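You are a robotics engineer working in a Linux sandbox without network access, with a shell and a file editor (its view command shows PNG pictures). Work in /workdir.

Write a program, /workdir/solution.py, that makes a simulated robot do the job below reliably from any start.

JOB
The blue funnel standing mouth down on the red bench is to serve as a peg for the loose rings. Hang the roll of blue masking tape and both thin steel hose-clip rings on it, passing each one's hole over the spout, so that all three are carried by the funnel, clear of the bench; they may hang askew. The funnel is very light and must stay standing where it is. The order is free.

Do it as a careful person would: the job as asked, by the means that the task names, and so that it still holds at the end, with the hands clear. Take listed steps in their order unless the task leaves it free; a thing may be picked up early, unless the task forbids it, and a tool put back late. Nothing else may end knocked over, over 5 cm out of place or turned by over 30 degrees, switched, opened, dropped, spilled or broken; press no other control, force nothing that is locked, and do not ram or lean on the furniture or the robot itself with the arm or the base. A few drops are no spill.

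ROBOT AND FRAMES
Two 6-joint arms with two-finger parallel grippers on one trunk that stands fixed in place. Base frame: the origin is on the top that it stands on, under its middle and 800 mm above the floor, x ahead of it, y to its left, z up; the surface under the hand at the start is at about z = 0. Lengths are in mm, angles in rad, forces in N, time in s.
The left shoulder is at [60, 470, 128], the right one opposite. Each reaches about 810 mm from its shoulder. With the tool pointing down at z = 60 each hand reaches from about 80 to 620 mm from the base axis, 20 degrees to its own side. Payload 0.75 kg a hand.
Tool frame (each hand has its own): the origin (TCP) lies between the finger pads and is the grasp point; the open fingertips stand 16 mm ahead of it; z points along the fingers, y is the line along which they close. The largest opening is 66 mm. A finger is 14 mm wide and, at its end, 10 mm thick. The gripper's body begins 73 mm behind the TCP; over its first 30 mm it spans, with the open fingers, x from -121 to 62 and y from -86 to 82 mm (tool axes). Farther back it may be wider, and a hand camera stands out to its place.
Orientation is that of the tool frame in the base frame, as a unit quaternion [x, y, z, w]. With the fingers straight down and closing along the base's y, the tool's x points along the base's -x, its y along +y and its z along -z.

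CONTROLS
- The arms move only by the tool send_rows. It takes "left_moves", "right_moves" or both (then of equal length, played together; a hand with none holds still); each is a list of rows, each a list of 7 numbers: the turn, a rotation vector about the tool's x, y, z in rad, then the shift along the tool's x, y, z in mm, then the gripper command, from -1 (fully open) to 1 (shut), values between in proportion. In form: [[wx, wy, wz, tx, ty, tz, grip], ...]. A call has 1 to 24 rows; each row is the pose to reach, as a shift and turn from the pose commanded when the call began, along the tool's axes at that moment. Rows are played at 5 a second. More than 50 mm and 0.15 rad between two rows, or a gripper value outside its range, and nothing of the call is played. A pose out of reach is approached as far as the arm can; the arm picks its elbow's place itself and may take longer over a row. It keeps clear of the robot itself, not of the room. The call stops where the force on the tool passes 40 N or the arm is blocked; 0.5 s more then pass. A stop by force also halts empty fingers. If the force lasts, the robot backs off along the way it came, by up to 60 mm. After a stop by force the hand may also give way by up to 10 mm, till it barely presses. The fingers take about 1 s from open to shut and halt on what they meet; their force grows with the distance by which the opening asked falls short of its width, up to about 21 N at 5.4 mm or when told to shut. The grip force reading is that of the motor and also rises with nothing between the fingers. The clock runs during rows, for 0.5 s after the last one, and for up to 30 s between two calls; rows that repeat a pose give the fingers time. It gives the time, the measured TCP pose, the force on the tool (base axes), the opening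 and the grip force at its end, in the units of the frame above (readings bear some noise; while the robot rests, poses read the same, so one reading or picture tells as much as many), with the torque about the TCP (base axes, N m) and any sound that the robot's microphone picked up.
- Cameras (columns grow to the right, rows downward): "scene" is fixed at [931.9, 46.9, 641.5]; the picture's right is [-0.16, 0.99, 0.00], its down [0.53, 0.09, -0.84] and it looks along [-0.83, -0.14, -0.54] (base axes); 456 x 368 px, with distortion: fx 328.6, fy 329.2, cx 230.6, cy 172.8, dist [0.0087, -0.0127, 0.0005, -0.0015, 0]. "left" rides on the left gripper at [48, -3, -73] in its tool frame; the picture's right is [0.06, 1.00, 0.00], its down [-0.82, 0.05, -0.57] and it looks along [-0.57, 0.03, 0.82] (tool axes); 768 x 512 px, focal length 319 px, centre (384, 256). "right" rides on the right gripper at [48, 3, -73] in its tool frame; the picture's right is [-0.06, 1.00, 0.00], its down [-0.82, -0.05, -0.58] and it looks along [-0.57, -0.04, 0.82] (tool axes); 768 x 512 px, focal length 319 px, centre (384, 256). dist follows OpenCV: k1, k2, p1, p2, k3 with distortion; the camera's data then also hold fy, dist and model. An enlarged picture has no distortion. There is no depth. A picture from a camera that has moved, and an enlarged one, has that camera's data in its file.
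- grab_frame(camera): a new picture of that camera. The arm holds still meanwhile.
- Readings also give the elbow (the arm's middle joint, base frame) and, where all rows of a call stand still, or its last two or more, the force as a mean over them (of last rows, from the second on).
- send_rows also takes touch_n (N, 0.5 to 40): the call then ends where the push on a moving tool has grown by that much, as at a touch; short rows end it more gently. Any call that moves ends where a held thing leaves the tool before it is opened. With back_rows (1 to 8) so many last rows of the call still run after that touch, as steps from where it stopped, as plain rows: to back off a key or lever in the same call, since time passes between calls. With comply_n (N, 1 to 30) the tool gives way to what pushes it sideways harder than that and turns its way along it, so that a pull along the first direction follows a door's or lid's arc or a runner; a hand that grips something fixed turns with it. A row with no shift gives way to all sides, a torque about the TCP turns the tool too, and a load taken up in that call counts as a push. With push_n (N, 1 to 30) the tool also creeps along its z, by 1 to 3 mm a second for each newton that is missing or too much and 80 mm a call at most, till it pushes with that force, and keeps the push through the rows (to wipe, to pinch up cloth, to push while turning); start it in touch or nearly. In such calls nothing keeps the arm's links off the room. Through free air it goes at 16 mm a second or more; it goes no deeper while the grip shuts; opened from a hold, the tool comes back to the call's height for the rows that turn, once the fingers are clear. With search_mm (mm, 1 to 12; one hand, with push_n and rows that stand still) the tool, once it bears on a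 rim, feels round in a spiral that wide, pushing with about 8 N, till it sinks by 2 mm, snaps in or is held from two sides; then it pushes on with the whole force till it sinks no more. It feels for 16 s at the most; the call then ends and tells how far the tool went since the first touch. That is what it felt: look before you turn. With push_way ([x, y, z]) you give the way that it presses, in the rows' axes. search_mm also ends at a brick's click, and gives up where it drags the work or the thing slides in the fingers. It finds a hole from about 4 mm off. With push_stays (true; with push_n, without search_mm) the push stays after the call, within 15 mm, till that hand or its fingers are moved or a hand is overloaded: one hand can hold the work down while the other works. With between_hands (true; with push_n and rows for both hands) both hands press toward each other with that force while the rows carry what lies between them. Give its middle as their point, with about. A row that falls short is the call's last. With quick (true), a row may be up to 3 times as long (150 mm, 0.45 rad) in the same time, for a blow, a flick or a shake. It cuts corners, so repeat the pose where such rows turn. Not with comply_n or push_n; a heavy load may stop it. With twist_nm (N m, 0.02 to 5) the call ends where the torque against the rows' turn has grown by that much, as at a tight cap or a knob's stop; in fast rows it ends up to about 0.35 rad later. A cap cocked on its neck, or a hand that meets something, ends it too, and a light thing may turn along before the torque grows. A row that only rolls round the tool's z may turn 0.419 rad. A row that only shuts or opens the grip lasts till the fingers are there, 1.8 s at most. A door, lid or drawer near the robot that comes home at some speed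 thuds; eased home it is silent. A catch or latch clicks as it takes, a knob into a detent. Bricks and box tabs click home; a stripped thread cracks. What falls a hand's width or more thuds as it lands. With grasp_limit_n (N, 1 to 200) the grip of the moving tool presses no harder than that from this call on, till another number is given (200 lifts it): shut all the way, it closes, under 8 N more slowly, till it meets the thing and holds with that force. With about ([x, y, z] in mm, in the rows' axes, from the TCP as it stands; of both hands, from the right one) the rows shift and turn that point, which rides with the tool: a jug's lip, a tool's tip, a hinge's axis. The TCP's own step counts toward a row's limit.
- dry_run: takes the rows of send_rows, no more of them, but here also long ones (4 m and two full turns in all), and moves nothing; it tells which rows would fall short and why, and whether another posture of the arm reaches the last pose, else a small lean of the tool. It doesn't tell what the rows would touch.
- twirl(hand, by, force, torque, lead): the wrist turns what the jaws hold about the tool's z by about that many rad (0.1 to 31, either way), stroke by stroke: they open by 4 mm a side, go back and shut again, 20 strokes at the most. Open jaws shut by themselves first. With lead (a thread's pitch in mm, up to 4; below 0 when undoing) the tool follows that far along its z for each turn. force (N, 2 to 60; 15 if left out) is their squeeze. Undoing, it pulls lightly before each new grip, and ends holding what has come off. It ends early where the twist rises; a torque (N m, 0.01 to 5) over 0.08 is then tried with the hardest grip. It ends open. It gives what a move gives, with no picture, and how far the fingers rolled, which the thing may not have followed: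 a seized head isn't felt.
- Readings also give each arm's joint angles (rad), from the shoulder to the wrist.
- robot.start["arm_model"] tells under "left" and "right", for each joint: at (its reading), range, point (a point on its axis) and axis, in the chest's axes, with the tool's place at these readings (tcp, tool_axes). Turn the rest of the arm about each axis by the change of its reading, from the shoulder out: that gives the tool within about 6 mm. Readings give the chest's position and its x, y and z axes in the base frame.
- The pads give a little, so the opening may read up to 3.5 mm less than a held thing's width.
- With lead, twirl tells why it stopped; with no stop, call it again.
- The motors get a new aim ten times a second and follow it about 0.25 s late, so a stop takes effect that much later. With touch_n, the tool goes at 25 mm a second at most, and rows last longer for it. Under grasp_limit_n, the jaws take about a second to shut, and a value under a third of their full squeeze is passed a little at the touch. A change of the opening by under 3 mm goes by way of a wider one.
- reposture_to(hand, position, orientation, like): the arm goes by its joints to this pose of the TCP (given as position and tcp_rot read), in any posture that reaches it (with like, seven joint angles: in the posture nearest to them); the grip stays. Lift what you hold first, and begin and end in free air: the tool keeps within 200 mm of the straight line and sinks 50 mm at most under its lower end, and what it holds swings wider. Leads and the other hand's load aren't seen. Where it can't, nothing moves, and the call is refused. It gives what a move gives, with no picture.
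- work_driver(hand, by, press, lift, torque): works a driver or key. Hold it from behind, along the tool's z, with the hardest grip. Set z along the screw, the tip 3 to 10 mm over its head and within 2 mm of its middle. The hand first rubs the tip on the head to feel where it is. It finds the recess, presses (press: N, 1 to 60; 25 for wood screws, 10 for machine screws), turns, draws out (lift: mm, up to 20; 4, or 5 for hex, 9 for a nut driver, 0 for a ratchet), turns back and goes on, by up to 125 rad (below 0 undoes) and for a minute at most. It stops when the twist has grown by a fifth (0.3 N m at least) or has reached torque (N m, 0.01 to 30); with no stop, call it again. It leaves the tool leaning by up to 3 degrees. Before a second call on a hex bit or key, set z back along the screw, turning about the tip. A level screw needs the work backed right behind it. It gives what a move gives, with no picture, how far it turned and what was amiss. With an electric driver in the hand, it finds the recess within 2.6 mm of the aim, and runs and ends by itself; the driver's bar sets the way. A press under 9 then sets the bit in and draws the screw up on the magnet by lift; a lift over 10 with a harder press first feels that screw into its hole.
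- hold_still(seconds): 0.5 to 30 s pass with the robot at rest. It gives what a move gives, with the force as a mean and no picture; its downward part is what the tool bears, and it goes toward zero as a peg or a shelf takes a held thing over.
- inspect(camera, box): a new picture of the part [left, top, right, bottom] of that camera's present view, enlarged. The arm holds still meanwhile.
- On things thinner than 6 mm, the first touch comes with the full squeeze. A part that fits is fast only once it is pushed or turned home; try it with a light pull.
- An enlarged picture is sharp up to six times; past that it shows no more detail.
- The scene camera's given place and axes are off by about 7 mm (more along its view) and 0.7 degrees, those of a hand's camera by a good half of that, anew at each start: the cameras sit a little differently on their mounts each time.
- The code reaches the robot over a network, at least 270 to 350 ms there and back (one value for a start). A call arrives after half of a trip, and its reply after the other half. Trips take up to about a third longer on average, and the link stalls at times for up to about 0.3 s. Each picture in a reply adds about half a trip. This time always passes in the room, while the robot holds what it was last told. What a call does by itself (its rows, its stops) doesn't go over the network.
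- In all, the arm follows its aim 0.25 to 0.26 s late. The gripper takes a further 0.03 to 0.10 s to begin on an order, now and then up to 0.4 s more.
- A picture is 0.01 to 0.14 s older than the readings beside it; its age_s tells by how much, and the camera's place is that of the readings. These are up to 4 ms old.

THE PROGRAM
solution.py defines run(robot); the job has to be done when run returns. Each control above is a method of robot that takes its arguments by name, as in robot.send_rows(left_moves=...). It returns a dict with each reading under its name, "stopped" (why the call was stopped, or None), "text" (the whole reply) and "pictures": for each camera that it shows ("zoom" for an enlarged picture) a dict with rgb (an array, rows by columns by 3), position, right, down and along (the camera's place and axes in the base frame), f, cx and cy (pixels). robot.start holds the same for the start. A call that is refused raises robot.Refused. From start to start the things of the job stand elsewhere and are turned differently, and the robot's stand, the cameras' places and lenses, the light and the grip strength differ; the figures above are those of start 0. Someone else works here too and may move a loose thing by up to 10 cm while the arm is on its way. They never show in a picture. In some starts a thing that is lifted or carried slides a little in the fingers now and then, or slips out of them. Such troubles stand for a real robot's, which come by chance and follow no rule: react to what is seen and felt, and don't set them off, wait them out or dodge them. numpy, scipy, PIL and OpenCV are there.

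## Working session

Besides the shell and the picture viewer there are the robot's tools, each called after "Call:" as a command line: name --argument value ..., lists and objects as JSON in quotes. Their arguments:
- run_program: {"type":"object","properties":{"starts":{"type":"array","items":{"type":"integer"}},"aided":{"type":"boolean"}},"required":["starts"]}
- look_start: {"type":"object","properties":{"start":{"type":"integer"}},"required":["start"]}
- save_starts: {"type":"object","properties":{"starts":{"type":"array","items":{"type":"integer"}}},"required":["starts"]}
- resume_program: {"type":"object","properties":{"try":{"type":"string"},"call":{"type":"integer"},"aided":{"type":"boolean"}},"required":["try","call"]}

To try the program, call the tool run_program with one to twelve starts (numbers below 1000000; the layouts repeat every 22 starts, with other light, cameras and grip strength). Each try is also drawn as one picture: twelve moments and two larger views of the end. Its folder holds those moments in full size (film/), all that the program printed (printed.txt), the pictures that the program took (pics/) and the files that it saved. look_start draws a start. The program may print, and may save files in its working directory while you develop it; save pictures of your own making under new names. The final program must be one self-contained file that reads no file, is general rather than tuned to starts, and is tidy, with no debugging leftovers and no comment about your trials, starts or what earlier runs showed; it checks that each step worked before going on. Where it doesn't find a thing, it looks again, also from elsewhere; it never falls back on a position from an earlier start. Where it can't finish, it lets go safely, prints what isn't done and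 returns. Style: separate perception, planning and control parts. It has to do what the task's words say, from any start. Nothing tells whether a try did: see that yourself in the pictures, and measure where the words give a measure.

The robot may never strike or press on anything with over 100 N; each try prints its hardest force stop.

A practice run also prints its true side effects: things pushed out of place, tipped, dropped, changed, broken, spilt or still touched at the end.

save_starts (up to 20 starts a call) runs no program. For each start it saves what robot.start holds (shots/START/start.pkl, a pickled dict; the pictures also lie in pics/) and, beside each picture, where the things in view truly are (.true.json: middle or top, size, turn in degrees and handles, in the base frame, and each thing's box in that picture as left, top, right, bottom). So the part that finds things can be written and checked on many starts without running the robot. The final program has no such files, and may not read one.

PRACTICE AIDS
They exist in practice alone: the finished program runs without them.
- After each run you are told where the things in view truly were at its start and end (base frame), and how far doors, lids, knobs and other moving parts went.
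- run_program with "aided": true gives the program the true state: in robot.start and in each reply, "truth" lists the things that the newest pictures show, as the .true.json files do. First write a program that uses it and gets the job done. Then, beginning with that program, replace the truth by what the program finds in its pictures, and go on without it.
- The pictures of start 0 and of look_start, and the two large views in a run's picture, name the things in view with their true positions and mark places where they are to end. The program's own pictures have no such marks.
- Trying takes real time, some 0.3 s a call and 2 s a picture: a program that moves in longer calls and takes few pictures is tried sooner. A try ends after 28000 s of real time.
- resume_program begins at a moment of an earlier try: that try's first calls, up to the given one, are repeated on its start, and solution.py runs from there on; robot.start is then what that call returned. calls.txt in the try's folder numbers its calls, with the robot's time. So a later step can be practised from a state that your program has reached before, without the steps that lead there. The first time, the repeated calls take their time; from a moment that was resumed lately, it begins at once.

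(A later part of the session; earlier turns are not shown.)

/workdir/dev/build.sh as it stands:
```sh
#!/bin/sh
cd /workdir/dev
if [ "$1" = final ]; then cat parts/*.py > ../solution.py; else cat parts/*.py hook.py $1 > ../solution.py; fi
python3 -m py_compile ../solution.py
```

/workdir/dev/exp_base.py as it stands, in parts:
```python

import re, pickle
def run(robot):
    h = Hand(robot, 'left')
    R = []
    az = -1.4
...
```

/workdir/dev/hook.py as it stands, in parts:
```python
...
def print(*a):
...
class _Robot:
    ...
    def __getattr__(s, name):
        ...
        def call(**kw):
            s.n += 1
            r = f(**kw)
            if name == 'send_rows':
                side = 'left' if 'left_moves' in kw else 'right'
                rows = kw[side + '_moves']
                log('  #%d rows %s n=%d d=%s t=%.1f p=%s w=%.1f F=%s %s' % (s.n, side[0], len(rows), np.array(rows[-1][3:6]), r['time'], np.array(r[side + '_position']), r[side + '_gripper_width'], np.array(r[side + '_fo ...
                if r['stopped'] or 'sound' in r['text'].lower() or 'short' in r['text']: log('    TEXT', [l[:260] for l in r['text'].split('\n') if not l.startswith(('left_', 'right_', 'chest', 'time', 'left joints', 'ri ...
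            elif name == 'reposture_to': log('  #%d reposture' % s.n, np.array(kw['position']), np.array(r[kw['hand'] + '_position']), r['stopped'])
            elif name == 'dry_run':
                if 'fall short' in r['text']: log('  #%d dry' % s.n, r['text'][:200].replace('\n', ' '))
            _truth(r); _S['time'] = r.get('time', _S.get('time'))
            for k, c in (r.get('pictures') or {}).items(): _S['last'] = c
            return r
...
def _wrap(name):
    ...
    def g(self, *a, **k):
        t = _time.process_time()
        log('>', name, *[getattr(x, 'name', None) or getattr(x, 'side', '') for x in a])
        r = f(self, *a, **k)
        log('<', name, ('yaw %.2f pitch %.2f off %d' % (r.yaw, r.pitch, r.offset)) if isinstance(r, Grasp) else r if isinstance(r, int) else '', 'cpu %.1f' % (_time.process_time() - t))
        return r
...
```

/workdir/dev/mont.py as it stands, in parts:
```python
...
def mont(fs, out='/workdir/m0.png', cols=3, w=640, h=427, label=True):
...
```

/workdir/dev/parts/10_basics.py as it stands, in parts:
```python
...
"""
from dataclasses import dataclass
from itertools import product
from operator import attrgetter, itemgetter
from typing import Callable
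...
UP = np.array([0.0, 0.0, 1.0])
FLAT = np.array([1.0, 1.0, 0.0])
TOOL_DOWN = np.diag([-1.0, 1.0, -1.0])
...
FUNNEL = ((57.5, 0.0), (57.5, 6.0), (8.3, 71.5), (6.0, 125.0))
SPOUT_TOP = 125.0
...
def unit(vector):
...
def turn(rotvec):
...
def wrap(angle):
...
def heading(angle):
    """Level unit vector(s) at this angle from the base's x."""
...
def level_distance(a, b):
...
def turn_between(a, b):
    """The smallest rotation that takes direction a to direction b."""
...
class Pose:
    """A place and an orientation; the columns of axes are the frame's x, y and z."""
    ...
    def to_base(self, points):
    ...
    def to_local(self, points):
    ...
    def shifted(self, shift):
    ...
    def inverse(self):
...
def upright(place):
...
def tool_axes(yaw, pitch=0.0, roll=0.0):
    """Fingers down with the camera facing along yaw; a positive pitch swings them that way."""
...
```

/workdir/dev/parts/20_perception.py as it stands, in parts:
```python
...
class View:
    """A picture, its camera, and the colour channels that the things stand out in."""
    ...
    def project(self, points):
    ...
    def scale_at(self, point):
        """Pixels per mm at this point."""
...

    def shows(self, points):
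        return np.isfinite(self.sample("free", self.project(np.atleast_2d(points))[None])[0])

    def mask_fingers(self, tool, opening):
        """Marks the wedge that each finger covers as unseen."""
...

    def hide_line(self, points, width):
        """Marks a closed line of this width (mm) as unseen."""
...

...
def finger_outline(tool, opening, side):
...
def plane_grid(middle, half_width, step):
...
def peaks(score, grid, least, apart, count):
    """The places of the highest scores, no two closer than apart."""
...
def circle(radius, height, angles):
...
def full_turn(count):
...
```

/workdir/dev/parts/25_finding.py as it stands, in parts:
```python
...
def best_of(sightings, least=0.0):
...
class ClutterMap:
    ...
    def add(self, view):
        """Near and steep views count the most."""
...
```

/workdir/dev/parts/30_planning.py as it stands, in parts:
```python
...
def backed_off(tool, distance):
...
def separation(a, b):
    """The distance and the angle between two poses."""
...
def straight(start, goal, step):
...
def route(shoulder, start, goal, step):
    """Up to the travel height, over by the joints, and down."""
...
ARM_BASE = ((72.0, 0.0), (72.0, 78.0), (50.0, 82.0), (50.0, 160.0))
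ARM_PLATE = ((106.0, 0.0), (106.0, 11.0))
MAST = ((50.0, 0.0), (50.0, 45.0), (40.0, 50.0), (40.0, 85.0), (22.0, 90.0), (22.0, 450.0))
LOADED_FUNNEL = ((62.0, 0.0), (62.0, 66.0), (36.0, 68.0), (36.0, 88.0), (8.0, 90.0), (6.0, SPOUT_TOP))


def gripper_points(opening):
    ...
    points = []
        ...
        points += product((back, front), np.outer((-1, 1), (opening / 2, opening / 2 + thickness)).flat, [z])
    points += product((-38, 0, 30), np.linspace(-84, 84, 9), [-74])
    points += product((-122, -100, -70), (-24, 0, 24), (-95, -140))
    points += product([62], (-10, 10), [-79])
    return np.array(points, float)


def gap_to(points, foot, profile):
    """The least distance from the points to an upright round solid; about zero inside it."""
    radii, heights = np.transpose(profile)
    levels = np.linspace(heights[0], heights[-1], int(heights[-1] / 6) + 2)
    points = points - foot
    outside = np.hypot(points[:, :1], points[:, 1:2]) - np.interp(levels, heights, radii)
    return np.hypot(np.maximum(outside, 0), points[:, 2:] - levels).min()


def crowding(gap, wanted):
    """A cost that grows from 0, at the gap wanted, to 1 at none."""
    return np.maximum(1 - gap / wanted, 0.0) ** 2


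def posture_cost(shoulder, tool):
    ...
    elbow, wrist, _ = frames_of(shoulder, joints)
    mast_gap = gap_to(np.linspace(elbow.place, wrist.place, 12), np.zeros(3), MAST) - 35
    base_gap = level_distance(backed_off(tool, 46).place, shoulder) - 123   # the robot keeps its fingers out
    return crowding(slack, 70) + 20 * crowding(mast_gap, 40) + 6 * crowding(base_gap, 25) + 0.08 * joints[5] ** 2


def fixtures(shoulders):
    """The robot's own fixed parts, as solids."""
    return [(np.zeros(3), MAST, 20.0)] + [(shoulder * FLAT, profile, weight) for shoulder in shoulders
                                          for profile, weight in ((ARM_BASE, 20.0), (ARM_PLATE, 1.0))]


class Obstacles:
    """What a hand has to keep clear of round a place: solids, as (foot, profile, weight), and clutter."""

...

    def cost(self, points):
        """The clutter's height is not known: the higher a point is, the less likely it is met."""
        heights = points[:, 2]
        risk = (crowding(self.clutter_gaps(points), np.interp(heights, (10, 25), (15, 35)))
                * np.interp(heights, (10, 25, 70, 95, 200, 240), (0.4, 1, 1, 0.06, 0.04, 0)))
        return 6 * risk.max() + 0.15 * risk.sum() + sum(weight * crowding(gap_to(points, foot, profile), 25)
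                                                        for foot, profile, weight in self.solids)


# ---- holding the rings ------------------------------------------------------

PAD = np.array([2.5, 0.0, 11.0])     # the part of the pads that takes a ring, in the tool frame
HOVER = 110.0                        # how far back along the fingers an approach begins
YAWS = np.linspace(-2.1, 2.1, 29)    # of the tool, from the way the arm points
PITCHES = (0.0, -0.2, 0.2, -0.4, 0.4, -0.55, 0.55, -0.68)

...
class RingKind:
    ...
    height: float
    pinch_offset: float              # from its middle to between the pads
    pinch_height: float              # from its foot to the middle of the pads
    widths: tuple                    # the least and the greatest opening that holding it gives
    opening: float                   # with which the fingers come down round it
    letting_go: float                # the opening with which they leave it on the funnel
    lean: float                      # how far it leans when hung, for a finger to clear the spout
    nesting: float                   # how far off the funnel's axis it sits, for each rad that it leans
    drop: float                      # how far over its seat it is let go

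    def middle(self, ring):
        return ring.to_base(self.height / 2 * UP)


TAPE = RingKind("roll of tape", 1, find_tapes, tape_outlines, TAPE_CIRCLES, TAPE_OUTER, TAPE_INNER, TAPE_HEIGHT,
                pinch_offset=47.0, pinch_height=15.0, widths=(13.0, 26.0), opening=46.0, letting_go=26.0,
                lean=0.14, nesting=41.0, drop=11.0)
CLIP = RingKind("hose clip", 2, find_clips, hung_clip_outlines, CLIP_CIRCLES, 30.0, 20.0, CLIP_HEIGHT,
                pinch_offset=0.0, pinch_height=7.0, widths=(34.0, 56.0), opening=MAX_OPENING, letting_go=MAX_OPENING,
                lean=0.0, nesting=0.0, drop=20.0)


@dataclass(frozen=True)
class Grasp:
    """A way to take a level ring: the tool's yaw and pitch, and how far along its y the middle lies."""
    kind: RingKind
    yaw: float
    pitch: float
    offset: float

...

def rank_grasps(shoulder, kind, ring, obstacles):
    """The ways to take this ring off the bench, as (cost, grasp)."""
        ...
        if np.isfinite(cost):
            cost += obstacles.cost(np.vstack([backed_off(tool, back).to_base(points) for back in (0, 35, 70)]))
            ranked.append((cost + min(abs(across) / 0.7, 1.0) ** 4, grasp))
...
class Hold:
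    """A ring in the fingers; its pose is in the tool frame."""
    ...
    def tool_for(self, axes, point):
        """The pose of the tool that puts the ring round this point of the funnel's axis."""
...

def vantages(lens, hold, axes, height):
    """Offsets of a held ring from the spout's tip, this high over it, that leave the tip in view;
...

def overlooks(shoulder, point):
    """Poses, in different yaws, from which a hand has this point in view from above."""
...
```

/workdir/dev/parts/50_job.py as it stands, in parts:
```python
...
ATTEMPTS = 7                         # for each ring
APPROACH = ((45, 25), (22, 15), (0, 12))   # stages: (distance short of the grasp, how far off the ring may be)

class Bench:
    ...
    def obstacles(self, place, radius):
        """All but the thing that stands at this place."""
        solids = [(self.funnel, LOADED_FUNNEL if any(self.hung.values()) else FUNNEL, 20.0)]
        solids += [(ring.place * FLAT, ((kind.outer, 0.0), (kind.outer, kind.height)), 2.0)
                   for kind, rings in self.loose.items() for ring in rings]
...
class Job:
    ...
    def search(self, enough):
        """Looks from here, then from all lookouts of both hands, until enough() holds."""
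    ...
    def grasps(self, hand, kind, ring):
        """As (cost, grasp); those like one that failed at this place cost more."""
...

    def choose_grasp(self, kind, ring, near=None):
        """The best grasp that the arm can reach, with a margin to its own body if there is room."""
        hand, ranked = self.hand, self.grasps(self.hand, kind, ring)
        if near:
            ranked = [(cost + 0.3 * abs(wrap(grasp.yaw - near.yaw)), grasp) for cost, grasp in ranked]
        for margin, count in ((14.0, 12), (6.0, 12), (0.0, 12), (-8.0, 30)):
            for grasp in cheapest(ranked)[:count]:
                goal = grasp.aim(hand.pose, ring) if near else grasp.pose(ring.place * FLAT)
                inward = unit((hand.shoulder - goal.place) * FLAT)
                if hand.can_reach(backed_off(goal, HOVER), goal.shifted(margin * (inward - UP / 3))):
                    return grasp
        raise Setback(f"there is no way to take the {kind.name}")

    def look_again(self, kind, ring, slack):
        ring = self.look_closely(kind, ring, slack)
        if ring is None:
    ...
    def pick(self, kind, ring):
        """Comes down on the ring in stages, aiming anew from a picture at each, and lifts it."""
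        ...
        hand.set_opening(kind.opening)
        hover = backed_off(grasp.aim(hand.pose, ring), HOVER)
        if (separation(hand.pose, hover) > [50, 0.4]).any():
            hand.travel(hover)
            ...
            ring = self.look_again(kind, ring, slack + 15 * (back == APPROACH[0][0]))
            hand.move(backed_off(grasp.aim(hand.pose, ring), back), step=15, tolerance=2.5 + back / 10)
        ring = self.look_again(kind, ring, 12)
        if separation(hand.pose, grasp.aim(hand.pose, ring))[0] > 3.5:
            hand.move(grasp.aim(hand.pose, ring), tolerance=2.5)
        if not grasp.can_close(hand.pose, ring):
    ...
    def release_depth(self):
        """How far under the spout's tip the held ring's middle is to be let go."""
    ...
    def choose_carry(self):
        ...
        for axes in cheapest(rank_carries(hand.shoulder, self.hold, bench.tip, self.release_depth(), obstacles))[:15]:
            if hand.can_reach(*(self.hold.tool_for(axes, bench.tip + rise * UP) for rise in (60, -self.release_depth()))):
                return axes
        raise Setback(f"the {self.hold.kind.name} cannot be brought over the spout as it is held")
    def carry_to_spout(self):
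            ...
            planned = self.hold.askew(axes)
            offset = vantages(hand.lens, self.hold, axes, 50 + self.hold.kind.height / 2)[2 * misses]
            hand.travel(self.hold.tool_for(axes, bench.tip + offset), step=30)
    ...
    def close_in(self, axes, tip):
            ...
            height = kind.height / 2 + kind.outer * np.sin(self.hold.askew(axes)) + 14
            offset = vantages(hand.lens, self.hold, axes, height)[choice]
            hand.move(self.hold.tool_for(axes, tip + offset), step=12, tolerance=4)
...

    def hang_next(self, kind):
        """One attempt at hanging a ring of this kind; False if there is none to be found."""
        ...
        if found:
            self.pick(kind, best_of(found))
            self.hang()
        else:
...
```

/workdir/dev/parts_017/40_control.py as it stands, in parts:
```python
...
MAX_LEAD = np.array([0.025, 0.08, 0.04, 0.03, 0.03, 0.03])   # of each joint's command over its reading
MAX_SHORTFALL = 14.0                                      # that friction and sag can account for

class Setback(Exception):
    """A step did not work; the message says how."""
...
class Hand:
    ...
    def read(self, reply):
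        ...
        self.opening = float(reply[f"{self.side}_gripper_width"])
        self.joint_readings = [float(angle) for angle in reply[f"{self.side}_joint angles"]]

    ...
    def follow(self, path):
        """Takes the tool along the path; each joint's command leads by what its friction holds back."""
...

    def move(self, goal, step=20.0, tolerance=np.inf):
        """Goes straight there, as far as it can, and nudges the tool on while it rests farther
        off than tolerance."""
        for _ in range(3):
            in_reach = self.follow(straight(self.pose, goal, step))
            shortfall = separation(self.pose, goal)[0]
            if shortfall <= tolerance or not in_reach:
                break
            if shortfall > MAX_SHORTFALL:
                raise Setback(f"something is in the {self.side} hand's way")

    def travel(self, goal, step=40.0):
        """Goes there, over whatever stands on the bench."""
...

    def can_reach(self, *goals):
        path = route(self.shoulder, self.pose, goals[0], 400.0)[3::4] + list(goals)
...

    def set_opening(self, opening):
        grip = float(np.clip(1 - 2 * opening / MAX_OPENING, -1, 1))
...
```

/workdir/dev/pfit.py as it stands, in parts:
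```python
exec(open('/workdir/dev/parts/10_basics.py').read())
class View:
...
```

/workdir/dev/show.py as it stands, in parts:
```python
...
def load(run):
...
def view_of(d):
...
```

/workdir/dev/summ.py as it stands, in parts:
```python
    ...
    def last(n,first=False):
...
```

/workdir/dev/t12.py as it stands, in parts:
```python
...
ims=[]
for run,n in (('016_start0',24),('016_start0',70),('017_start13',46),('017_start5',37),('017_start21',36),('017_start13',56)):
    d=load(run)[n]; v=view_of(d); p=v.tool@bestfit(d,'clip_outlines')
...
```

```bash
cd /workdir/dev; grep -n -E "^< choose_grasp|PRINT|truth hose" ../runs/016_start10/log.txt | tr -s ' ' | cut -c1-80 | sed -n '1,2p;14,26p'; python3 ev.py 016_start10 20 0 | grep -v " dry " | cut -c1-140
```

```text
3: truth hose clip [ 20. 204. 6.] t0 [154. 447. 6.] t0
42:< choose_grasp yaw 0.28 pitch 0.00 side 1 cpu 1.0
230:< choose_grasp yaw -0.14 pitch -0.55 side 0 cpu 0.4
263:< choose_grasp yaw -0.19 pitch -0.55 side 0 cpu 0.6
285: truth hose clip [236. 244. 65.] t19 [151. 447. 6.] t0
287: truth hose clip [236. 244. 65.] t19 [168. 444. 31.] t10
295: truth hose clip [236. 244. 65.] t19 [210. 453. 6.] t0
296:PRINT Trying again: the left arm stopped in row 5 (left hand): the held thin
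310:< choose_grasp yaw -0.25 pitch -0.20 side 0 cpu 0.5
317:< choose_grasp yaw -0.25 pitch -0.20 side 0 cpu 0.5
336: truth hose clip [236. 244. 65.] t19 [209. 455. 6.] t0
337:PRINT Trying again: the left arm stopped in row 1 (left hand): the force on 
349:< choose_grasp yaw 0.22 pitch -0.20 side 0 cpu 0.5
356:< choose_grasp yaw 0.21 pitch -0.20 side 0 cpu 0.5
376: truth hose clip [236. 244. 65.] t19 [209. 447. 6.] t1
----- 0
 #136 rows l n=4 p=[179.4 445.3 34.6] w=66.1 F=[9. -3. -4.] e [-0.3 -0.7 0.1]
 #137 look 37 zoom
 fit clip s=0.70 at [158.6 449.2 -0.7] tilt [1.8 0.2] | in tool [-2. 0.1 41.] [29.9 0.3]
 #138 rows l n=4 p=[170.6 447. 20.] w=66.1 F=[2. -0. 5.] e [3.1 -0.9 4.2]
 TEXT ["left hand out of reach, approached as far as the arm can: row 3 (row 3: the arm would meet the robot's body; short by 3.0 mm and 0.0
 #139 look 38 zoom
 fit clip s=0.70 at [158.6 449. -1.1] tilt [2.5 -0.6] | in tool [-1.2 0.1 24.2] [28.6 -0.8]
 #140 rows l n=2 p=[169.9 447.1 19.7] w=66.1 F=[2. 1. 6.] e [2.6 -0.2 4.1]
 TEXT ["left hand out of reach, approached as far as the arm can: row 1 (row 1: the arm would meet the robot's body; short by 6.0 mm and 0.0
 #141 rows l n=3 p=[169.7 447.1 19.6] w=39.0 F=[-1. 1. 5.] 
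 truth hose clip [236. 244. 65.] t19 [151. 447. 6.] t0
 #142 rows l n=7 p=[186.6 444.4 46.] w=39.1 F=[-1. -2. -11.] e [-1.8 0.5 -3.]
 truth hose clip [236. 244. 65.] t19 [168. 444. 31.] t10
 #143 look 39 zoom
 fit held s=0.64 at [174.3 446. 25.] tilt [-7.5 2.2] | in tool [-1.7 -0.3 24.7] [37.9 0.]
< pick cpu 7.1
> carry_to_spout
 #145 rows l n=21 p=[188.7 444.1 88.] w=29.9 F=[1. -0. 6.] stopped in row 5 (left hand): the held thing left the tool; the commanded pose is
 TEXT []
 truth hose clip [236. 244. 65.] t19 [210. 453. 6.] t0
PRINT Trying again: the left arm stopped in row 5 (left hand): the held thing left the tool; the commanded pose is now the measured one.
> let_go
 #146 rows l n=3 p=[188.4 444.3 86.5] w=65.8 F=[3. -0. 2.] 
```

```bash
cd /workdir/dev; cat > t14.py <<'EOF'
from common import *
R=[r for r in pickle.load(open('/workdir/runs/021_start21/exp.pkl','rb')) if r[3] and r[3][0]>87.2 and abs(r[0])<2]
az=-1.4
A=np.array([tool_axes(az+y,p) for y,p,z,_ in R]); r0=np.array([r[3][0] for r in R])
P=r0[:,None]*heading(az)+np.array([r[2] for r in R])[:,None]*UP-A@[3.3,0,16]
def gap(x,P):
    z1,z2,ox,oy=x[:4]
    balls=[([x[4],0,x[5]],x[6]),([x[7],0,x[8]],x[9]),([x[10],x[11],x[12]],x[13]),([x[10],-x[11],x[12]],x[13])]
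    g=[]
    for c,rad in balls:
        q=P+A@c-[ox,oy,0]; q[:,2]-=np.clip(q[:,2],z1,z2); g.append(np.linalg.norm(q,axis=1)-rad)
    return np.min(g,0),np.argmin(g,0)
def res(x):
    g=gap(x,P)[0]; s=np.maximum(gap(x,P+heading(az))[0]-g,0.3); return g/s
rng=np.random.default_rng(0); best=None
for i in range(60):
    x0=np.array([55,90,0,0,0,10,108,0,-50,130,0,50,-85,120.])+rng.normal(size=14)*[10,20,3,3,3,8,5,5,20,10,8,15,15,10]
    s=least_squares(res,x0,loss='soft_l1')
    if best is None or s.cost<best.cost: best=s
e=res(best.x); print(best.x.round(1),np.percentile(np.abs(e),(50,90,100)),np.bincount(gap(best.x,P)[1]))
for r,v in zip(R,e):
    if abs(v)>3: print(r[:3],r[3][0],round(v,1),end='; ')
EOF
python3 t14.py
```

```text
[  58.8   53.     2.5  -33.6  -46.     1.4  125.1  -47.4 -144.9  186.    14.    47.1  -23.    85.5] [ 2.4   7.75 16.68] [37 41 54 64]
(0.0, 0.2, -3) 178.0 13.4; (0.0, 0.2, 2) 175.5 14.7; (0.0, 0.2, 7) 170.5 13.9; (0.0, 0.2, 12) 164.5 12.4; (0.0, 0.2, 20) 139.0 -5.0; (0.0, 0.2, 30) 137.0 4.4; (0.0, 0.2, 80) 107.5 5.3; (0.0, 0.0, -3) 151.0 14.4; (0.0, 0.0, 2) 125.0 -7.9; (0.0, 0.0, 7) 125.0 -4.1; (0.0, 0.0, 20) 125.0 7.1; (0.0, 0.0, 80) 106.5 4.4; (0.0, -0.2, 20) 112.5 3.1; (0.0, -0.2, 80) 106.5 3.2; (0.0, -0.55, 7) 92.0 -3.4; (0.0, -0.55, 60) 105.5 -3.2; (0.0, -0.68, 12) 90.0 -5.4; (0.0, -0.68, 60) 105.5 -4.9; (0.0, -0.68, 80) 105.5 -5.3; (-1.5, -0.2, 2) 175.5 9.3; (-1.5, -0.4, 2) 175.5 10.8; (-1.5, -0.68, 2) 172.5 10.4; (-1.2, 0.4, 2) 189.5 6.7; (-1.2, 0.4, 45) 159.5 -8.6; (-1.2, -0.68, 45) 150.5 3.9; (-0.9, 0.4, 2) 193.5 6.2; (-0.9, 0.4, 45) 164.5 -3.4; (-0.9, 0.0, 2) 163.0 3.1; (-0.9, -0.4, 45) 143.5 3.1; (-0.6, 0.4, 2) 194.0 3.2; (-0.6, 0.0, 2) 154.5 6.2; (-0.6, -0.4, 45) 129.0 4.0; (-0.45, 0.4, 2) 187.5 -4.7; (-0.45, 0.0, 2) 147.0 6.0; (-0.45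, -0.4, 2) 120.0 -3.2; (-0.45, -0.4, 45) 123.0 6.1; (-0.45, -0.68, 45) 122.5 11.0; (-0.3, 0.4, 2) 190.0 -3.2; (-0.3, 0.0, 2) 138.0 3.3; (-0.3, -0.4, 2) 111.5 -3.8; (-0.3, -0.4, 45) 116.5 7.6; (-0.3, -0.68, 2) 98.5 -3.9; (-0.3, -0.68, 45) 116.0 6.4; (-0.15, 0.4, 2) 190.0 -3.8; (-0.15, -0.4, 45) 111.0 3.8; (0.15, 0.0, 2) 127.5 -5.6; (0.3, -0.4, 45) 113.5 5.8; (0.3, -0.68, 45) 113.0 4.1; (0.45, 0.4, 2) 187.5 -5.0; (0.45, 0.4, 45) 147.5 -3.5; (0.45, 0.0, 2) 144.5 6.7; (0.45, -0.4, 45) 119.5 7.1; (0.45, -0.68, 45) 119.0 8.6; (0.6, 0.4, 45) 153.5 -4.5; (0.6, 0.0, 2) 151.0 5.4; (0.6, -0.4, 45) 125.0 4.1; (0.6, -0.68, 45) 125.0 12.4; (0.9, 0.4, 2) 198.0 10.1; (0.9, 0.4, 45) 160.0 -7.1; (0.9, -0.68, 45) 134.0 7.1; (1.2, 0.4, 2) 200.0 16.2; (1.2, 0.4, 45) 163.5 -5.0; (1.2, 0.0, 45) 153.0 -7.3; (1.2, -0.2, 2) 158.0 -3.3; (1.2, -0.2, 45) 150.5 -5.0; (1.2, -0.68, 45) 147.0 3.3; (1.5, 0.4, 2) 190.0 11.1; (1.5, 0.0, 2) 174.5 4.5; (1.5, 0.0, 45) 157.5 -3.3; (1.5, -0.2, 45) 154.5 -5.2; (1.5, -0.4, 2) 173.5 9.4; (1.5, -0.4, 45) 154.5 -3.9; (1.5, -0.68, 2) 173.0 12.4; (1.8, 0.4, 2) 170.0 -4.0; (1.8, 0.0, 2) 176.0 -9.6; (1.8, -0.2, 2) 180.5 -7.3; (1.8, -0.4, 45) 163.0 3.3; (1.8, -0.68, 2) 197.5 16.7; (1.8, -0.68, 45) 169.5 6.5; 
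```

```bash
cd /workdir/dev; for s in 2 6 9 21 8; do echo "== $s"; grep -E " rows |truth funnel|truth mask|^> (let_go|close_in|pick)" ../runs/020_start$s/log.txt | awk 'NR>3' | grep -B3 -A1 "truth funnel" | sed -E 's/ d=\[[^]]*\]| t=[0-9.]+//g' | tr -s ' ' | cut -c1-90 | head -14; done
```

```text
== 2
 #37 rows l n=8 p=[246.2 101.3 118.2] w=15.4 F=[ 2. -2. 6.] 
 truth masking tape [208. 67. 102.] t12
 #39 rows l n=11 p=[246.2 101.2 64.5] w=15.4 F=[ 1. -3. 6.] 
 truth funnel [200. 61. 63.] t0
 truth masking tape [208. 67. 49.] t12
--
 #168 rows l n=8 p=[108.2 38.9 62.2] w=66.1 F=[-0. -3. 6.] 
 #170 rows l n=4 p=[113.3 46.5 39. ] w=66.1 F=[-1. -4. 6.] 
 #172 rows l n=4 p=[115.3 46.7 26.1] w=66.1 F=[-3. -4. 14.] 
 truth funnel [201. 61. 61.] t0
 #173 rows l n=2 p=[115.9 46. 24.8] w=66.1 F=[-5. -4. 20.] 
 truth masking tape [211. 64. 45.] t5
 #174 rows l n=2 p=[116.6 47.9 23.9] w=66.1 F=[-7. -1. 22.] 
 #176 rows l n=2 p=[118.1 47.9 22. ] w=66.1 F=[ -5. -12. 30.] 
== 6
 truth masking tape [239. 107. 56.] t10
> let_go
 #61 rows l n=3 p=[180.8 90.8 59.6] w=26.4 F=[-0. -3. 5.] 
 truth funnel [257. 107. 63.] t0
 truth masking tape [242. 106. 47.] t7
== 9
 truth masking tape [172. 314. 53.] t6
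> let_go
 #55 rows l n=3 p=[149.4 288.3 61.3] w=25.3 F=[0. 0. 6.] 
 truth funnel [182. 320. 63.] t0
 truth masking tape [174. 318. 46.] t5
== 21
 truth masking tape [194. 245. 52.] t10
> let_go
 #44 rows l n=3 p=[148.8 248.2 58. ] w=25.7 F=[-0. 1. -1.] 
 truth funnel [211. 249. 63.] t0
 truth masking tape [198. 244. 46.] t5
== 8
 truth masking tape [203. 83. 52.] t11
> let_go
 #44 rows l n=3 p=[162.9 112.7 52.5] w=26.6 F=[-0. -6. 6.] 
 truth funnel [205. 71. 63.] t0
 truth masking tape [206. 82. 47.] t8
 #45 rows l n=13 p=[150.3 118.5 137.4] w=26.6 F=[ 1. 1. -9.] 
 truth funnel [204. 73. 63.] t0
 #46 rows l n=6 p=[148.5 118.9 199.6] w=26.6 F=[ 0. 0. -9.] 
```

```bash
cd /workdir/dev; python3 ev.py 020_start2 30 '#160' | cut -c1-130 | grep -v look; grep -E "PRINT|truth hose|^< choose" ../runs/020_start2/log.txt | tr -s ' ' | cut -c1-75 | awk 'NR<22'
```

```text
 truth hose clip [137. -63. 6.] t0 [ 41. 168. 6.] t0
< choose_grasp yaw -0.98 pitch 0.00 off -47 cpu 1.6
< choose_grasp yaw -0.98 pitch 0.00 off -47 cpu 1.3
< choose_grasp yaw -2.93 pitch 0.00 off 0 cpu 0.3
< choose_grasp yaw -0.67 pitch 0.20 off -3 cpu 0.3
 truth hose clip [206. -44. 6.] t0 [ 41. 168. 6.] t0
 truth hose clip [217. -41. 6.] t0 [ 41. 168. 6.] t0
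PRINT Trying again: the hose clip is not where it was.
< choose_grasp yaw -1.16 pitch 0.00 off 0 cpu 0.4
< choose_grasp yaw -1.17 pitch 0.00 off 0 cpu 0.6
 truth hose clip [217. -41. 6.] t0 [ 39. 170. 40.] t0
 truth hose clip [217. -41. 6.] t0 [193. 74. 185.] t3
 truth hose clip [217. -41. 6.] t0 [208. 66. 146.] t3
 truth hose clip [217. -41. 6.] t0 [217. 60. 134.] t3
 truth hose clip [217. -41. 6.] t0 [218. 59. 115.] t3
 truth hose clip [217. -41. 6.] t0 [216. 59. 78.] t3
 truth hose clip [217. -41. 6.] t0 [221. 60. 65.] t22
< choose_grasp yaw -1.42 pitch 0.00 off -5 cpu 0.3
< choose_grasp yaw -0.97 pitch 0.00 off -5 cpu 0.3
 truth hose clip [210. -46. 6.] t1 [221. 60. 65.] t22
 truth hose clip [212. -45. 35.] t1 [221. 60. 65.] t22Traceback (most recent call last):
  File "/workdir/dev/ev.py", line 14, in <module>
    i=[i for i,l in enumerate(M) if l.strip().startswith(sys.argv[3]+' ')][0]; print('\n'.join(M[i:i+n]))
      ~~~~~~~~~~~~~~~~~~~~~~~~~~~~~~~~~~~~~~~~~~~~~~~~~~~~~~~~~~~~~~~~~~~~^^^
IndexError: list index out of range
```

```bash
cd /workdir/dev; python3 ev.py 020_start2 30 '#162' 2>/dev/null | cut -c1-130 | grep -v look | head -24;  grep -E "PRINT|^< choose" ../runs/020_start2/log.txt | tr -s ' ' | cut -c1-95 | tail -12
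```

```text
 fit clip s=0.90 at [118.4 54.3 2.1] tilt [-4.4 -6.4] | in tool [5.3 18.9 124.4] [3.9 -6.]
> choose_grasp hose clip 
 #164 dry left hand would fall short: row 10, 11, 12, 13 (row 10: joint 6 at its end (1 is at the shoulder); short by 2.0 mm and 1
< choose_grasp yaw 0.07 pitch 0.00 off 0 cpu 0.5
 #166 rows l n=3 p=[105. 27.9 127.8] w=66.1 F=[-0. 18. -4.] e [2. -0.2 -0.6]
 fit clip s=0.96 at [118.6 53.6 3.2] tilt [-5.3 -4.5] | in tool [-3.8 11. 127.8] [0.1 2.2]
 #168 rows l n=8 p=[108.2 38.9 62.2] w=66.1 F=[-0. -3. 6.] e [2.9 -1.5 -1.3]
 fit clip s=0.97 at [117.5 52.1 2.2] tilt [-4.9 -4.] | in tool [-3.9 8. 61.2] [-0.8 0.3]
 #170 rows l n=4 p=[113.3 46.5 39.] w=66.1 F=[-1. -4. 6.] e [0.4 0.1 -1.7]
 fit clip s=0.93 at [117.1 51.8 1.7] tilt [-4.8 -3.9] | in tool [-0.2 2.4 37.6] [-0.6 0.3]
 #172 rows l n=4 p=[115.3 46.7 26.1] w=66.1 F=[-3. -4. 14.] e [-1.1 -2.7 6.8]
 truth funnel [201. 61. 61.] t0
 truth hose clip [118. 50. 6.] t172 [221. 59. 64.] t20
 #173 rows l n=2 p=[115.9 46. 24.8] w=66.1 F=[-5. -4. 20.] e [-0.5 -3.4 5.5]
 truth masking tape [211. 64. 45.] t5
 #174 rows l n=2 p=[116.6 47.9 23.9] w=66.1 F=[-7. -1. 22.] e [0.2 -1.5 4.6]
 fit clip s=0.90 at [117.4 51.3 1.5] tilt [-4.9 -3.7] | in tool [1.9 2. 22.3] [-0.4 -0.3]
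 #176 rows l n=2 p=[118.1 47.9 22.] w=66.1 F=[-5. -12. 30.] e [0.1 -2.2 2.6]
 truth funnel [203. 61. 61.] t1
 truth hose clip [118. 50. 6.] t172 [223. 59. 63.] t19
 #177 rows l n=2 p=[118.5 48.2 22.] w=66.1 F=[-8. -4. 28.] e [0.5 -1.9 2.6]
 #178 rows l n=2 p=[118.6 48.7 21.9] w=66.1 F=[-9. -3. 30.] e [0.6 -1.4 2.5]
 #179 rows l n=3 p=[119.2 50.4 21.6] w=40.4 F=[-9. -2. 31.] 
 #180 rows l n=8 p=[114.6 49. 47.5] w=40.4 F=[0. 0. -8.] e [-1.2 0.8 -8.9]
< choose_grasp yaw -1.16 pitch 0.00 off 0 cpu 0.4
< choose_grasp yaw -1.17 pitch 0.00 off 0 cpu 0.6
< choose_grasp yaw -1.42 pitch 0.00 off -5 cpu 0.3
< choose_grasp yaw -0.97 pitch 0.00 off -5 cpu 0.3
PRINT Trying again: the hose clip is held only by its edge.
< choose_grasp yaw 1.73 pitch 0.40 off 5 cpu 0.5
< choose_grasp yaw 1.87 pitch 0.00 off 5 cpu 0.6
PRINT Trying again: stopped in row 10 (right hand): the held thing left the tool.
< choose_grasp yaw 0.06 pitch 0.00 off 0 cpu 0.5
< choose_grasp yaw 0.07 pitch 0.00 off 0 cpu 0.5
PRINT Done: roll of tape, 1 of 1 seen hanging on the funnel.
PRINT Done: hose clip, 2 of 2 seen hanging on the funnel.
```

```bash
cd /workdir/dev; python3 - <<'EOF'
import glob,re,numpy as np
H={}
for f in glob.glob('/workdir/runs/0[12]*/log.txt'):
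    if not re.search('/0(16|17|20)_',f): continue
    prev=None; ph=''
    for l in open(f):
        if l.startswith('> '): ph=l.split()[1]
        m=re.search(r'rows (.) .* p=\[(.*?)\] w=([\d.]+) F=\[(.*?)\]',l)
        if m:
            p=np.array(m.group(2).split(),float); F=np.array(m.group(4).split(),float)
            if prev is not None and p[2]<prev[2]-0.3:
                k=('z>45' if p[2]>45 else 'z26-45' if p[2]>26 else 'low'); H.setdefault(k,[]).append((F[2],np.hypot(*F[:2]),f.split('/')[3],l.split()[0]))
            prev=p
for k,v in H.items():
    a=np.array([x[:2] for x in v]); print(k,len(v),np.percentile(a[:,0],(5,50,90,97,99,100)),np.percentile(a[:,1],(50,90,99)))
    print('   ',[(int(x[0]),x[2][:3]+x[2][9:],x[3]) for x in v if x[0]>11][:22])
EOF
```

```text
z>45 508 [-5.    6.    7.    8.    9.93 36.  ] [ 2.82842712 14.56021978 30.32724194]
    [(36, '0203', '#368'), (23, '01721', '#203')]
z26-45 61 [ 2.   6.   8.  21.  33.4 34. ] [ 2.82842712  9.48683298 16.63059313]
    [(18, '0203', '#564'), (34, '0203', '#566'), (33, '0203', '#568'), (14, '0202', '#172'), (15, '0160', '#126')]
low 77 [ 4.    7.   20.8  24.88 30.24 31.  ] [ 2.82842712 10.01995025 12.39698227]
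    [(16, '0209', '#154'), (14, '01610', '#69'), (31, '01610', '#162'), (22, '01610', '#180'), (26, '01610', '#183'), (15, '0171', '#207'), (16, '0202', '#103'), (19, '0202', '#104'), (22, '0202', '#110'), (20, '0202', '#173'), (22, '0202', '#174'), (30, '0202', '#176'), (12, '0160', '#56'), (22, '0160', '#91'), (22, '0160', '#94'), (17, '0160', '#156'), (18, '0160', '#181'), (16, '0160', '#186')]
```

```bash
cd /workdir/dev; cat > holds.py <<'EOF'
import sys,glob,re,numpy as np
for f in sorted(sum([glob.glob(f'/workdir/runs/{r}*/log.txt') for r in sys.argv[2:]],[])):
    out=[];last=None;cur=None;F=0
    for l in open(f):
        m=re.search(r'fit (clip|tape|held) s=([\d.]+).*in tool \[(.*?)\] \[(.*?)\]',l)
        if l.startswith('> pick'): cur=None; kind=l.split()[2]
        if ' rows ' in l: w=float(re.search(r'w=([\d.]+)',l).group(1)); Fz=float(l.split('F=[')[1].split(']')[0].split()[2])
        if m:
            p=np.array(m.group(3).split(),float); a=np.array(m.group(4).split(),float); s='[%d %d %d|%d]'%(*p.round(),a[0])
            if m.group(1)!='held': last=s+'F%d'%Fz; lp=p
            elif kind==sys.argv[1]:
                if cur is None: cur=[last,'w%.0f'%w]; out.append(cur); pp=None
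                if pp is None or np.abs(np.r_[p,a[0]/3]-pp).max()>1.6: cur.append(s); pp=np.r_[p,a[0]/3]
        if l.startswith('PRINT Try') and cur is not None: cur.append('!'+l[-28:-2]); cur=None
    for c in out: print(f.split('/')[3][9:],*c)
EOF
python3 holds.py hose 020; python3 holds.py roll 020 | grep -v "spout"
```

```text
2 [2 -1 18|0]F-8 w39 [3 0 19|0]
2 [3 -5 23|0]F11 w50 [4 -5 22|0] !p is held only by its edge
2 [0 4 17|0]F6 w50 [-2 5 19|7] !e held thing left the tool
2 [2 2 22|0]F22 w40 [3 0 21|0]
21 [4 1 17|0]F7 w41 [2 0 16|1]
3 [3 1 19|10]F2 w41 [3 0 20|11]
6 [5 -1 16|0]F1 w40 [5 0 17|0]
6 [0 1 16|0]F6 w40 [0 0 17|0]
8 [2 -1 18|11]F6 w40 [2 0 17|13] [-2 -1 26|34] [-2 -1 27|40] [2 0 30|36]
8 [1 0 18|0]F6 w41 [0 0 18|0]
9 [6 2 19|-22]F4 w41 [8 0 18|-22] [8 0 20|-21]
9 [-4 -1 18|36]F10 w39 [-1 0 21|36] !p is held only by its edge
9 [-5 4 18|20]F-3 w48 [-2 4 17|20] [-5 4 22|19]
2 [2 -47 24|0]F7 w15 [0 -46 23|0] [-3 -44 38|9]
21 [2 47 26|0]F7 w16 [3 46 26|0]
3 [1 47 26|0]F6 w16 [3 46 25|0]
6 [2 48 24|0]F6 w15 [-1 46 24|0]
8 [2 46 26|0]F7 w18 [2 47 25|0]
9 [5 46 26|-11]F7 w16 [2 46 25|-11]
```

```bash
cd /workdir/dev; cat > ed.py <<'EOF'
B, P, F, L, C, J = ['/workdir/dev/parts/%s.py' % n for n in ('10_basics', '20_perception', '25_finding', '30_planning', '40_control', '50_job')]
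def sub(f, a, b, n=1):
    s = open(f).read(); assert s.count(a) >= 1, (f, a); open(f, 'w').write(s.replace(a, b) if n == 0 else s.replace(a, b, n))
def between(f, a, b, new):
    s = open(f).read(); i = s.index(a); j = s.index(b, i + 1) if b else len(s); open(f, 'w').write(s[:i] + new + s[j:])
EOF
python3 - <<'EOF'
from ed import *
sub(B, "from dataclasses import dataclass\nfrom itertools import product\n", "import re\nfrom dataclasses import dataclass, replace\nfrom itertools import islice, product\n")
# ---- obstacles
sub(L, "LOADED_FUNNEL = ((62.0, 0.0), (62.0, 66.0), (36.0, 68.0), (36.0, 88.0), (8.0, 90.0), (6.0, SPOUT_TOP))\n",
 "FUNNEL_TAB = ((78.0, 0.0), (78.0, 6.0))      # wherever round the foot it may point\nFIRM = 20.0                                  # the weight of a solid that must not be touched\n")
between(L, "    points += product((-38, 0, 30)", "    return np.array(points, float)", '''    points += product(np.linspace(-38, 30, 5), np.linspace(-84, 84, 12), [-74])
    points += product(np.linspace(-122, -52, 6), np.linspace(-24, 24, 4), [-95])
    points += product([-122], np.linspace(-24, 24, 4), (-110, -125, -140))
    points += product((45, 62), (-10, 10), [-79])
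''')
between(L, "def gap_to", "def crowding", '''def gap_to(points, foot, profile):
    """The least distance from the points to an upright round solid; zero inside it, 50 at most."""
    radii, heights = np.transpose(profile)
    levels = np.linspace(heights[0], heights[-1], int(np.ptp(heights) / 4) + 2)
    distances = np.hypot(*(points - foot)[:, :2].T)
    near = distances < radii.max() + 50
    outside = np.maximum(distances[near, None] - np.interp(levels, heights, radii), 0)
    return np.hypot(outside, points[near, 2:] - levels).min(initial=50.0)


''')
sub(L, '''    mast_gap = gap_to(np.linspace(elbow.place, wrist.place, 12), np.zeros(3), MAST) - 35
    base_gap = level_distance(backed_off(tool, 46).place, shoulder) - 123   # the robot keeps its fingers out
    return crowding(slack, 70) + 20 * crowding(mast_gap, 40) + 6 * crowding(base_gap, 25) + 0.08 * joints[5] ** 2
''', '''    mast_gap = gap_to(np.linspace(elbow.place, wrist.place, 12), np.zeros(3), np.add(MAST, (35.0, 0.0)))
    if level_distance(backed_off(tool, 46).place, shoulder) < 122:   # the robot keeps its fingers off its base
        return np.inf
    return crowding(slack, 70) + FIRM * crowding(mast_gap, 40) + 0.08 * joints[5] ** 2
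''')
between(L, "    return [(np.zeros(3), MAST, 20.0)]", "class Obstacles", '''    return [(np.zeros(3), MAST, FIRM)] + [(shoulder * FLAT, profile, weight) for shoulder in shoulders
                                          for profile, weight in ((ARM_BASE, FIRM), (ARM_PLATE, 1.0))]


''')
between(L, "        heights = points[:, 2]\n", "# ---- holding the rings", '''        heights = points[:, 2]
        risk = (crowding(self.clutter_gaps(points), np.interp(heights, (10, 25), (15, 35)))
                * np.interp(heights, (10, 25, 70, 95, 200, 240), (0.4, 1, 1, 0.06, 0.04, 0)))
        gaps = [(gap_to(points, foot, profile), weight) for foot, profile, weight in self.solids]
        if any(gap < 7 and weight == FIRM for gap, weight in gaps):
            return np.inf
        return 6 * risk.max() + 50 * risk.mean() + sum(weight * crowding(gap, 25) for gap, weight in gaps)


''')
sub(L, "for back in (0, 35, 70)]))", "for back in (0, 25, 50, 80, HOVER)]))")
sub(L, "    drop: float                      # how far over its seat it is let go\n", "    drop: float                      # how far over its seat it is let go\n    hung_shape: tuple                # the room that it may take up round the funnel's axis\n")
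sub(L, "lean=0.14, nesting=41.0, drop=11.0)", "lean=0.14, nesting=41.0, drop=11.0, hung_shape=((63.0, 26.0), (63.0, 64.0)))")
sub(L, "lean=0.0, nesting=0.0, drop=20.0)", "lean=0.0, nesting=0.0, drop=20.0, hung_shape=((38.0, 55.0), (38.0, 88.0)))")
sub(L, "PITCHES = (0.0, -0.2, 0.2, -0.4, 0.4, -0.55, 0.55, -0.68)", "PITCHES = (0.0, -0.15, 0.2, -0.3, 0.4, -0.42, 0.55, -0.55, -0.68)")
# ---- grasp
between(L, "    offset: float\n", "def rank_grasps", '''    offset: float
    cramped: float = 0.0             # how far short of the ring the arm's own base makes it stop

    def pose(self, foot):
        axes = tool_axes(self.yaw, self.pitch)
        height = self.kind.pinch_height + 3 * abs(np.sin(self.pitch))
        pads = foot + height * UP - self.offset * axes[:, 1]
        return Pose(pads - axes @ PAD, axes)

    def aim(self, tool, ring):
        """The pose to be read at the grasp. A ring seen aslant tells how the hand really leans."""
        truing = turn_between(ring.axis, UP)
        goal = self.pose(tool.place + truing @ (ring.place - tool.place))
        return Pose(goal.place, truing.T @ goal.axes)

    def stage(self, shoulder, goal, back):
        """The pose this far before the goal; by the arm's own base it keeps farther out."""
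        outward = unit((goal.place - shoulder) * FLAT)
        return backed_off(goal, back).shifted((self.cramped + min(back / 4, 6) * (self.cramped > 0)) * outward)

    def can_close(self, tool, ring):
        """Whether the ring lies between the fingers well enough, with the tool where it is."""
        off = self.aim(tool, ring).place - tool.place
        return (abs(off @ heading(self.yaw)) < 12 and abs(off @ tool.axes[:, 1]) < 9
                and -off[2] < 3 + self.kind.height / 4)


''')
between(L, "def vantages", "def overlooks", '''def sight_margins(lens, hold, opening, points):
    """How far each of these points (tool frame) is from being hidden by the fingers or the held ring."""
    kind, clear = hold.kind, np.pad(np.ones(lens.size[::-1] - 2, np.uint8), 1)
    corners = [circle(radius, height, full_turn(36))[0]
               for radius, height in product((kind.hole, kind.circles[0][0] + 1), (0.0, kind.height))]
    corners = lens.project(hold.ring.to_base(corners)).swapaxes(0, 1)
    shapes = [*np.hstack([corners, np.roll(corners, 1, 0)]), *lens.finger_wedges(upright(np.zeros(3)), opening)]
    for shape in shapes:
        cv2.fillConvexPoly(clear, cv2.convexHull(shape.round().astype(np.int32)), 0)
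    columns, rows = np.clip(lens.project(points), 0, lens.size - 1).astype(int).T
    return cv2.distanceTransform(clear, cv2.DIST_L2, 5)[rows, columns] / [lens.scale_at(point) for point in points]


def vantages(lens, hold, opening, axes, height):
    """Offsets of a held ring from the spout's tip, this high over it, that leave the tip well in
    view; the best comes first, and no two are alike."""
    tool, offsets = hold.tool_for(axes, np.zeros(3)), plane_grid(np.zeros(2), 60, 4.0).reshape(-1, 3) + height * UP
    slants = np.arccos(unit(tool.to_base(lens.camera.place) + offsets)[:, 2])
    margins = sight_margins(lens, hold, opening, tool.to_local(-offsets))
    costs = slants + 0.008 * np.linalg.norm(offsets * FLAT, axis=1) + 3 * crowding(margins, 28)
    return peaks(-costs, offsets, -np.inf, 14, 5)


''')
between(P, "    def mask_fingers", "    def hide_line", '''    def finger_wedges(self, tool, opening):
        """The corners of the part of the picture that each finger covers."""
        reach = 20.0 * self.focal[0]
        return [np.vstack([corners[1:4], corners[1] + reach * unit(corners[0] - corners[1]),
                           corners[3] + reach * unit(corners[4] - corners[3])])
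                for corners in (self.project(finger_outline(tool, opening, side)) for side in (-1, 1))]

    def mask_fingers(self, tool, opening):
        """Marks what the fingers cover as unseen."""
        for wedge in self.finger_wedges(tool, opening):
            hull = cv2.convexHull(wedge.round().astype(np.int32))
            cv2.fillConvexPoly(self.channels["free"], hull, 0.0)
            cv2.polylines(self.channels["free"], [hull], True, 0.0, int(self.focal[0] / 45) + 1)

''')
between(P, "    def shows", "    def finger_wedges", "")
# ---- control
sub(C, "MAX_SHORTFALL = 14.0 ", "MAX_PUSH = 13.0                                           # upward force that friction can account for\nMAX_SHORTFALL = 14.0 ")
sub(C, '''        self.joint_readings =''', '''        self.pressing = reply[f"{self.side}_force"][2] > MAX_PUSH
        self.joint_readings =''')
between(C, "    def move(self", "    def travel", '''    def move(self, goal, step=20.0, tolerance=np.inf):
        """Goes straight there, as far as it can, and nudges the tool on while it rests farther
        off than tolerance and presses on nothing."""
        for _ in range(3):
            in_reach = self.follow(straight(self.pose, goal, step))
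            shortfall = separation(self.pose, goal)[0]
            if shortfall > max(tolerance, MAX_SHORTFALL) and in_reach:
                raise Setback(f"something is in the {self.side} hand's way")
            if shortfall <= tolerance or self.pressing or not in_reach:
                break

''')
between(C, "    def can_reach", "    def set_opening", '''    def reachable(self, first, others):
        """For each of the other poses, whether the arm would get there by way of the first."""
        path = route(self.shoulder, self.pose, first, 400.0)
        path = [path[index] for index in np.linspace(0, len(path) - 1, 7).astype(int)[1:]]
        short = re.search(r"fall short: rows? ([\\d, ]+)", self.call("dry_run", **self.rows(path + others))["text"])
        rows = [int(row) for row in re.findall(r"\\d+", short[1])] if short else []
        return [row not in rows and min(rows, default=np.inf) > len(path)
                for row in len(path) + 1 + np.arange(len(others))]

    def room_at(self, goal):
        """How much nearer to its own base than this pose the robot would let the tool come."""
        inward, shifts = unit((self.shoulder - goal.place) * FLAT), np.arange(0.0, 21.0, 2.0)
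        poses = [goal.shifted(shift * inward + 4 * UP) for shift in shifts]
        return max(shifts[self.reachable(backed_off(goal, HOVER), poses)], default=-np.inf)

''')
# ---- job
between(J, "        solids = [(self.funnel, LOADED", "        solids += [(ring.place", '''        solids = [(self.funnel, FUNNEL, FIRM), (self.funnel, FUNNEL_TAB, 1.0)]
        solids += [(self.funnel, kind.hung_shape, FIRM) for kind, count in self.hung.items() if count]
''')
between(J, "    def choose_grasp", "    def look_again", '''    def choose_grasp(self, kind, ring, near=None):
        """The best grasp that the arm can reach, with room to its own base if that can be had."""
        hand, ranked, best = self.hand, self.grasps(self.hand, kind, ring), (np.inf, None)
        if near:
            ranked = [(cost + 0.3 * abs(wrap(grasp.yaw - near.yaw)), grasp) for cost, grasp in ranked]
        for cost, grasp in sorted(ranked, key=itemgetter(0))[:60]:
            if cost < best[0]:
                room = hand.room_at(grasp.aim(hand.pose, ring) if near else grasp.pose(ring.place * FLAT))
                cramped = 0.0 if room > 14 else max(ARM_LAG - room, 0.1)
                best = min(best, (cost + 5 * crowding(room, 18), replace(grasp, cramped=cramped)), key=itemgetter(0))
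        if best[1] is None:
            raise Setback(f"there is no way to take the {kind.name}")
        return best[1]

''')
sub(J, "APPROACH = (", "ARM_LAG = 9.0                        # by which the tool stays short of its command near the arm's base\nAPPROACH = (")
sub(J, "        hover = backed_off(grasp.aim(hand.pose, ring), HOVER)\n", '''
        def stage(back):
            return grasp.stage(hand.shoulder, grasp.aim(hand.pose, ring), back)

        hover = stage(HOVER)
''')
sub(J, "hand.move(backed_off(grasp.aim(hand.pose, ring), back), step=15", "hand.move(stage(back), step=15")
sub(J, '''        if separation(hand.pose, grasp.aim(hand.pose, ring))[0] > 3.5:
            hand.move(grasp.aim(hand.pose, ring), tolerance=2.5)''', '''        if separation(hand.pose, stage(0))[0] > 3.5 and not hand.pressing:
            hand.move(stage(0), tolerance=2.5)''')
sub(J, '''            if hand.can_reach(*(self.hold.tool_for(axes, bench.tip + rise * UP) for rise in (60, -self.release_depth()))):
''', '''            high, low = (self.hold.tool_for(axes, bench.tip + rise * UP) for rise in (60, -self.release_depth()))
            if all(hand.reachable(high, [low])):
''')
sub(J, "vantages(hand.lens, self.hold, axes, 50 + self.hold.kind.height / 2)[2 * misses]", "vantages(hand.lens, self.hold, hand.opening, axes, 50 + self.hold.kind.height / 2)[misses]")
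sub(J, "vantages(hand.lens, self.hold, axes, height)[choice]", "vantages(hand.lens, self.hold, hand.opening, axes, height)[choice]")
sub(J, "            self.pick(kind, best_of(found))\n", "            self.pick(kind, min(found, key=self.urgency))\n")
sub(J, "    def hang_next(self, kind):", '''    def urgency(self, ring):
        """Rings near the funnel come first, while it is slimmer; those that gave trouble come last."""
        failures = sum(level_distance(place, ring.place) < 30 for place, _ in self.failed)
        return level_distance(ring.place, self.bench.funnel) + 200 * (failures - ring.support)

    def hang_next(self, kind):''')
sub('hook.py', "off %d' % (r.yaw, r.pitch, r.offset)", "off %d cr %.0f' % (r.yaw, r.pitch, r.offset, r.cramped)")
sub('hook.py', "r['text'][:200]", "r['text'][:130]")
EOF
./build.sh; cat > t15.py <<'EOF'
from t11 import *
ims=[]
for run,n,K,hp,ax in (('020_start3',25,TAPE,(0,46.4,25),(0.0,0.0)),('017_start21',37,CLIP,(4,0,18),(-0.19,0.2)),('017_start13',47,CLIP,(9,0,19),(-0.55,0.4)),('017_start1',49,CLIP,(-4,0,17),(0.59,-0.55))):
    d=load(run)[n]; v=view_of(d); lens=View(d['cam']); lens.camera=v.tool.inverse()@lens.camera
    hold=Hold(K,Pose(np.array(hp,float),turn([0,-ax[0],0])@TOOL_DOWN)); im=v.rgb.copy(); axes=tool_axes(0,ax[1],K.lean)
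    for h,col in ((50+K.height/2,(255,255,0)),(16+K.height/2,(0,255,0))):
        t=time.time(); V=vantages(lens,hold,d['w'],axes,h); tool=hold.tool_for(axes,np.zeros(3))
        print([tuple(o[:2].astype(int).tolist()) for o in V], sight_margins(lens,hold,d['w'],tool.to_local(-np.array(V))).round(),round(time.time()-t,2))
        for i,o in enumerate(V): cv2.putText(im,str(i),tuple(lens.project(tool.to_local(-o)).astype(int)+[-4,4]),0,0.4,col,1)
    ims.append(im[40:340,234:684])
mont(ims,cols=2,w=750,h=500)
EOF
python3 t15.py
```

```text
[(36, 60), (-8, -28), (-12, -12), (-4, -44), (-20, -44)] [20. 25. 19. 28. 25.] 0.03
[(4, -16), (4, 0), (-4, -28), (12, -28), (40, 60)] [25. 17. 23. 20. 15.] 0.02
[(24, -4), (20, 12), (24, -20), (20, 28), (16, -32)] [25. 25. 26. 27. 28.] 0.03
[(28, 28), (28, -32), (32, -16), (32, 12), (20, 40)] [23. 26. 21. 19. 27.] 0.02
[(12, -4), (8, 12), (12, -20), (8, 28), (4, -32)] [25. 26. 26. 27. 27.] 0.02
[(24, -32), (20, 36), (28, -16), (28, 8), (16, -44)] [25. 26. 21. 19. 29.] 0.02
[(0, 0), (8, -12), (-8, -12), (-56, 16), (-60, 0)] [27. 16. 16. 26. 28.] 0.03
[(0, 0), (-52, 8), (-52, -8), (36, 36), (52, 4)] [22. 27. 26. 25. 26.] 0.03
```

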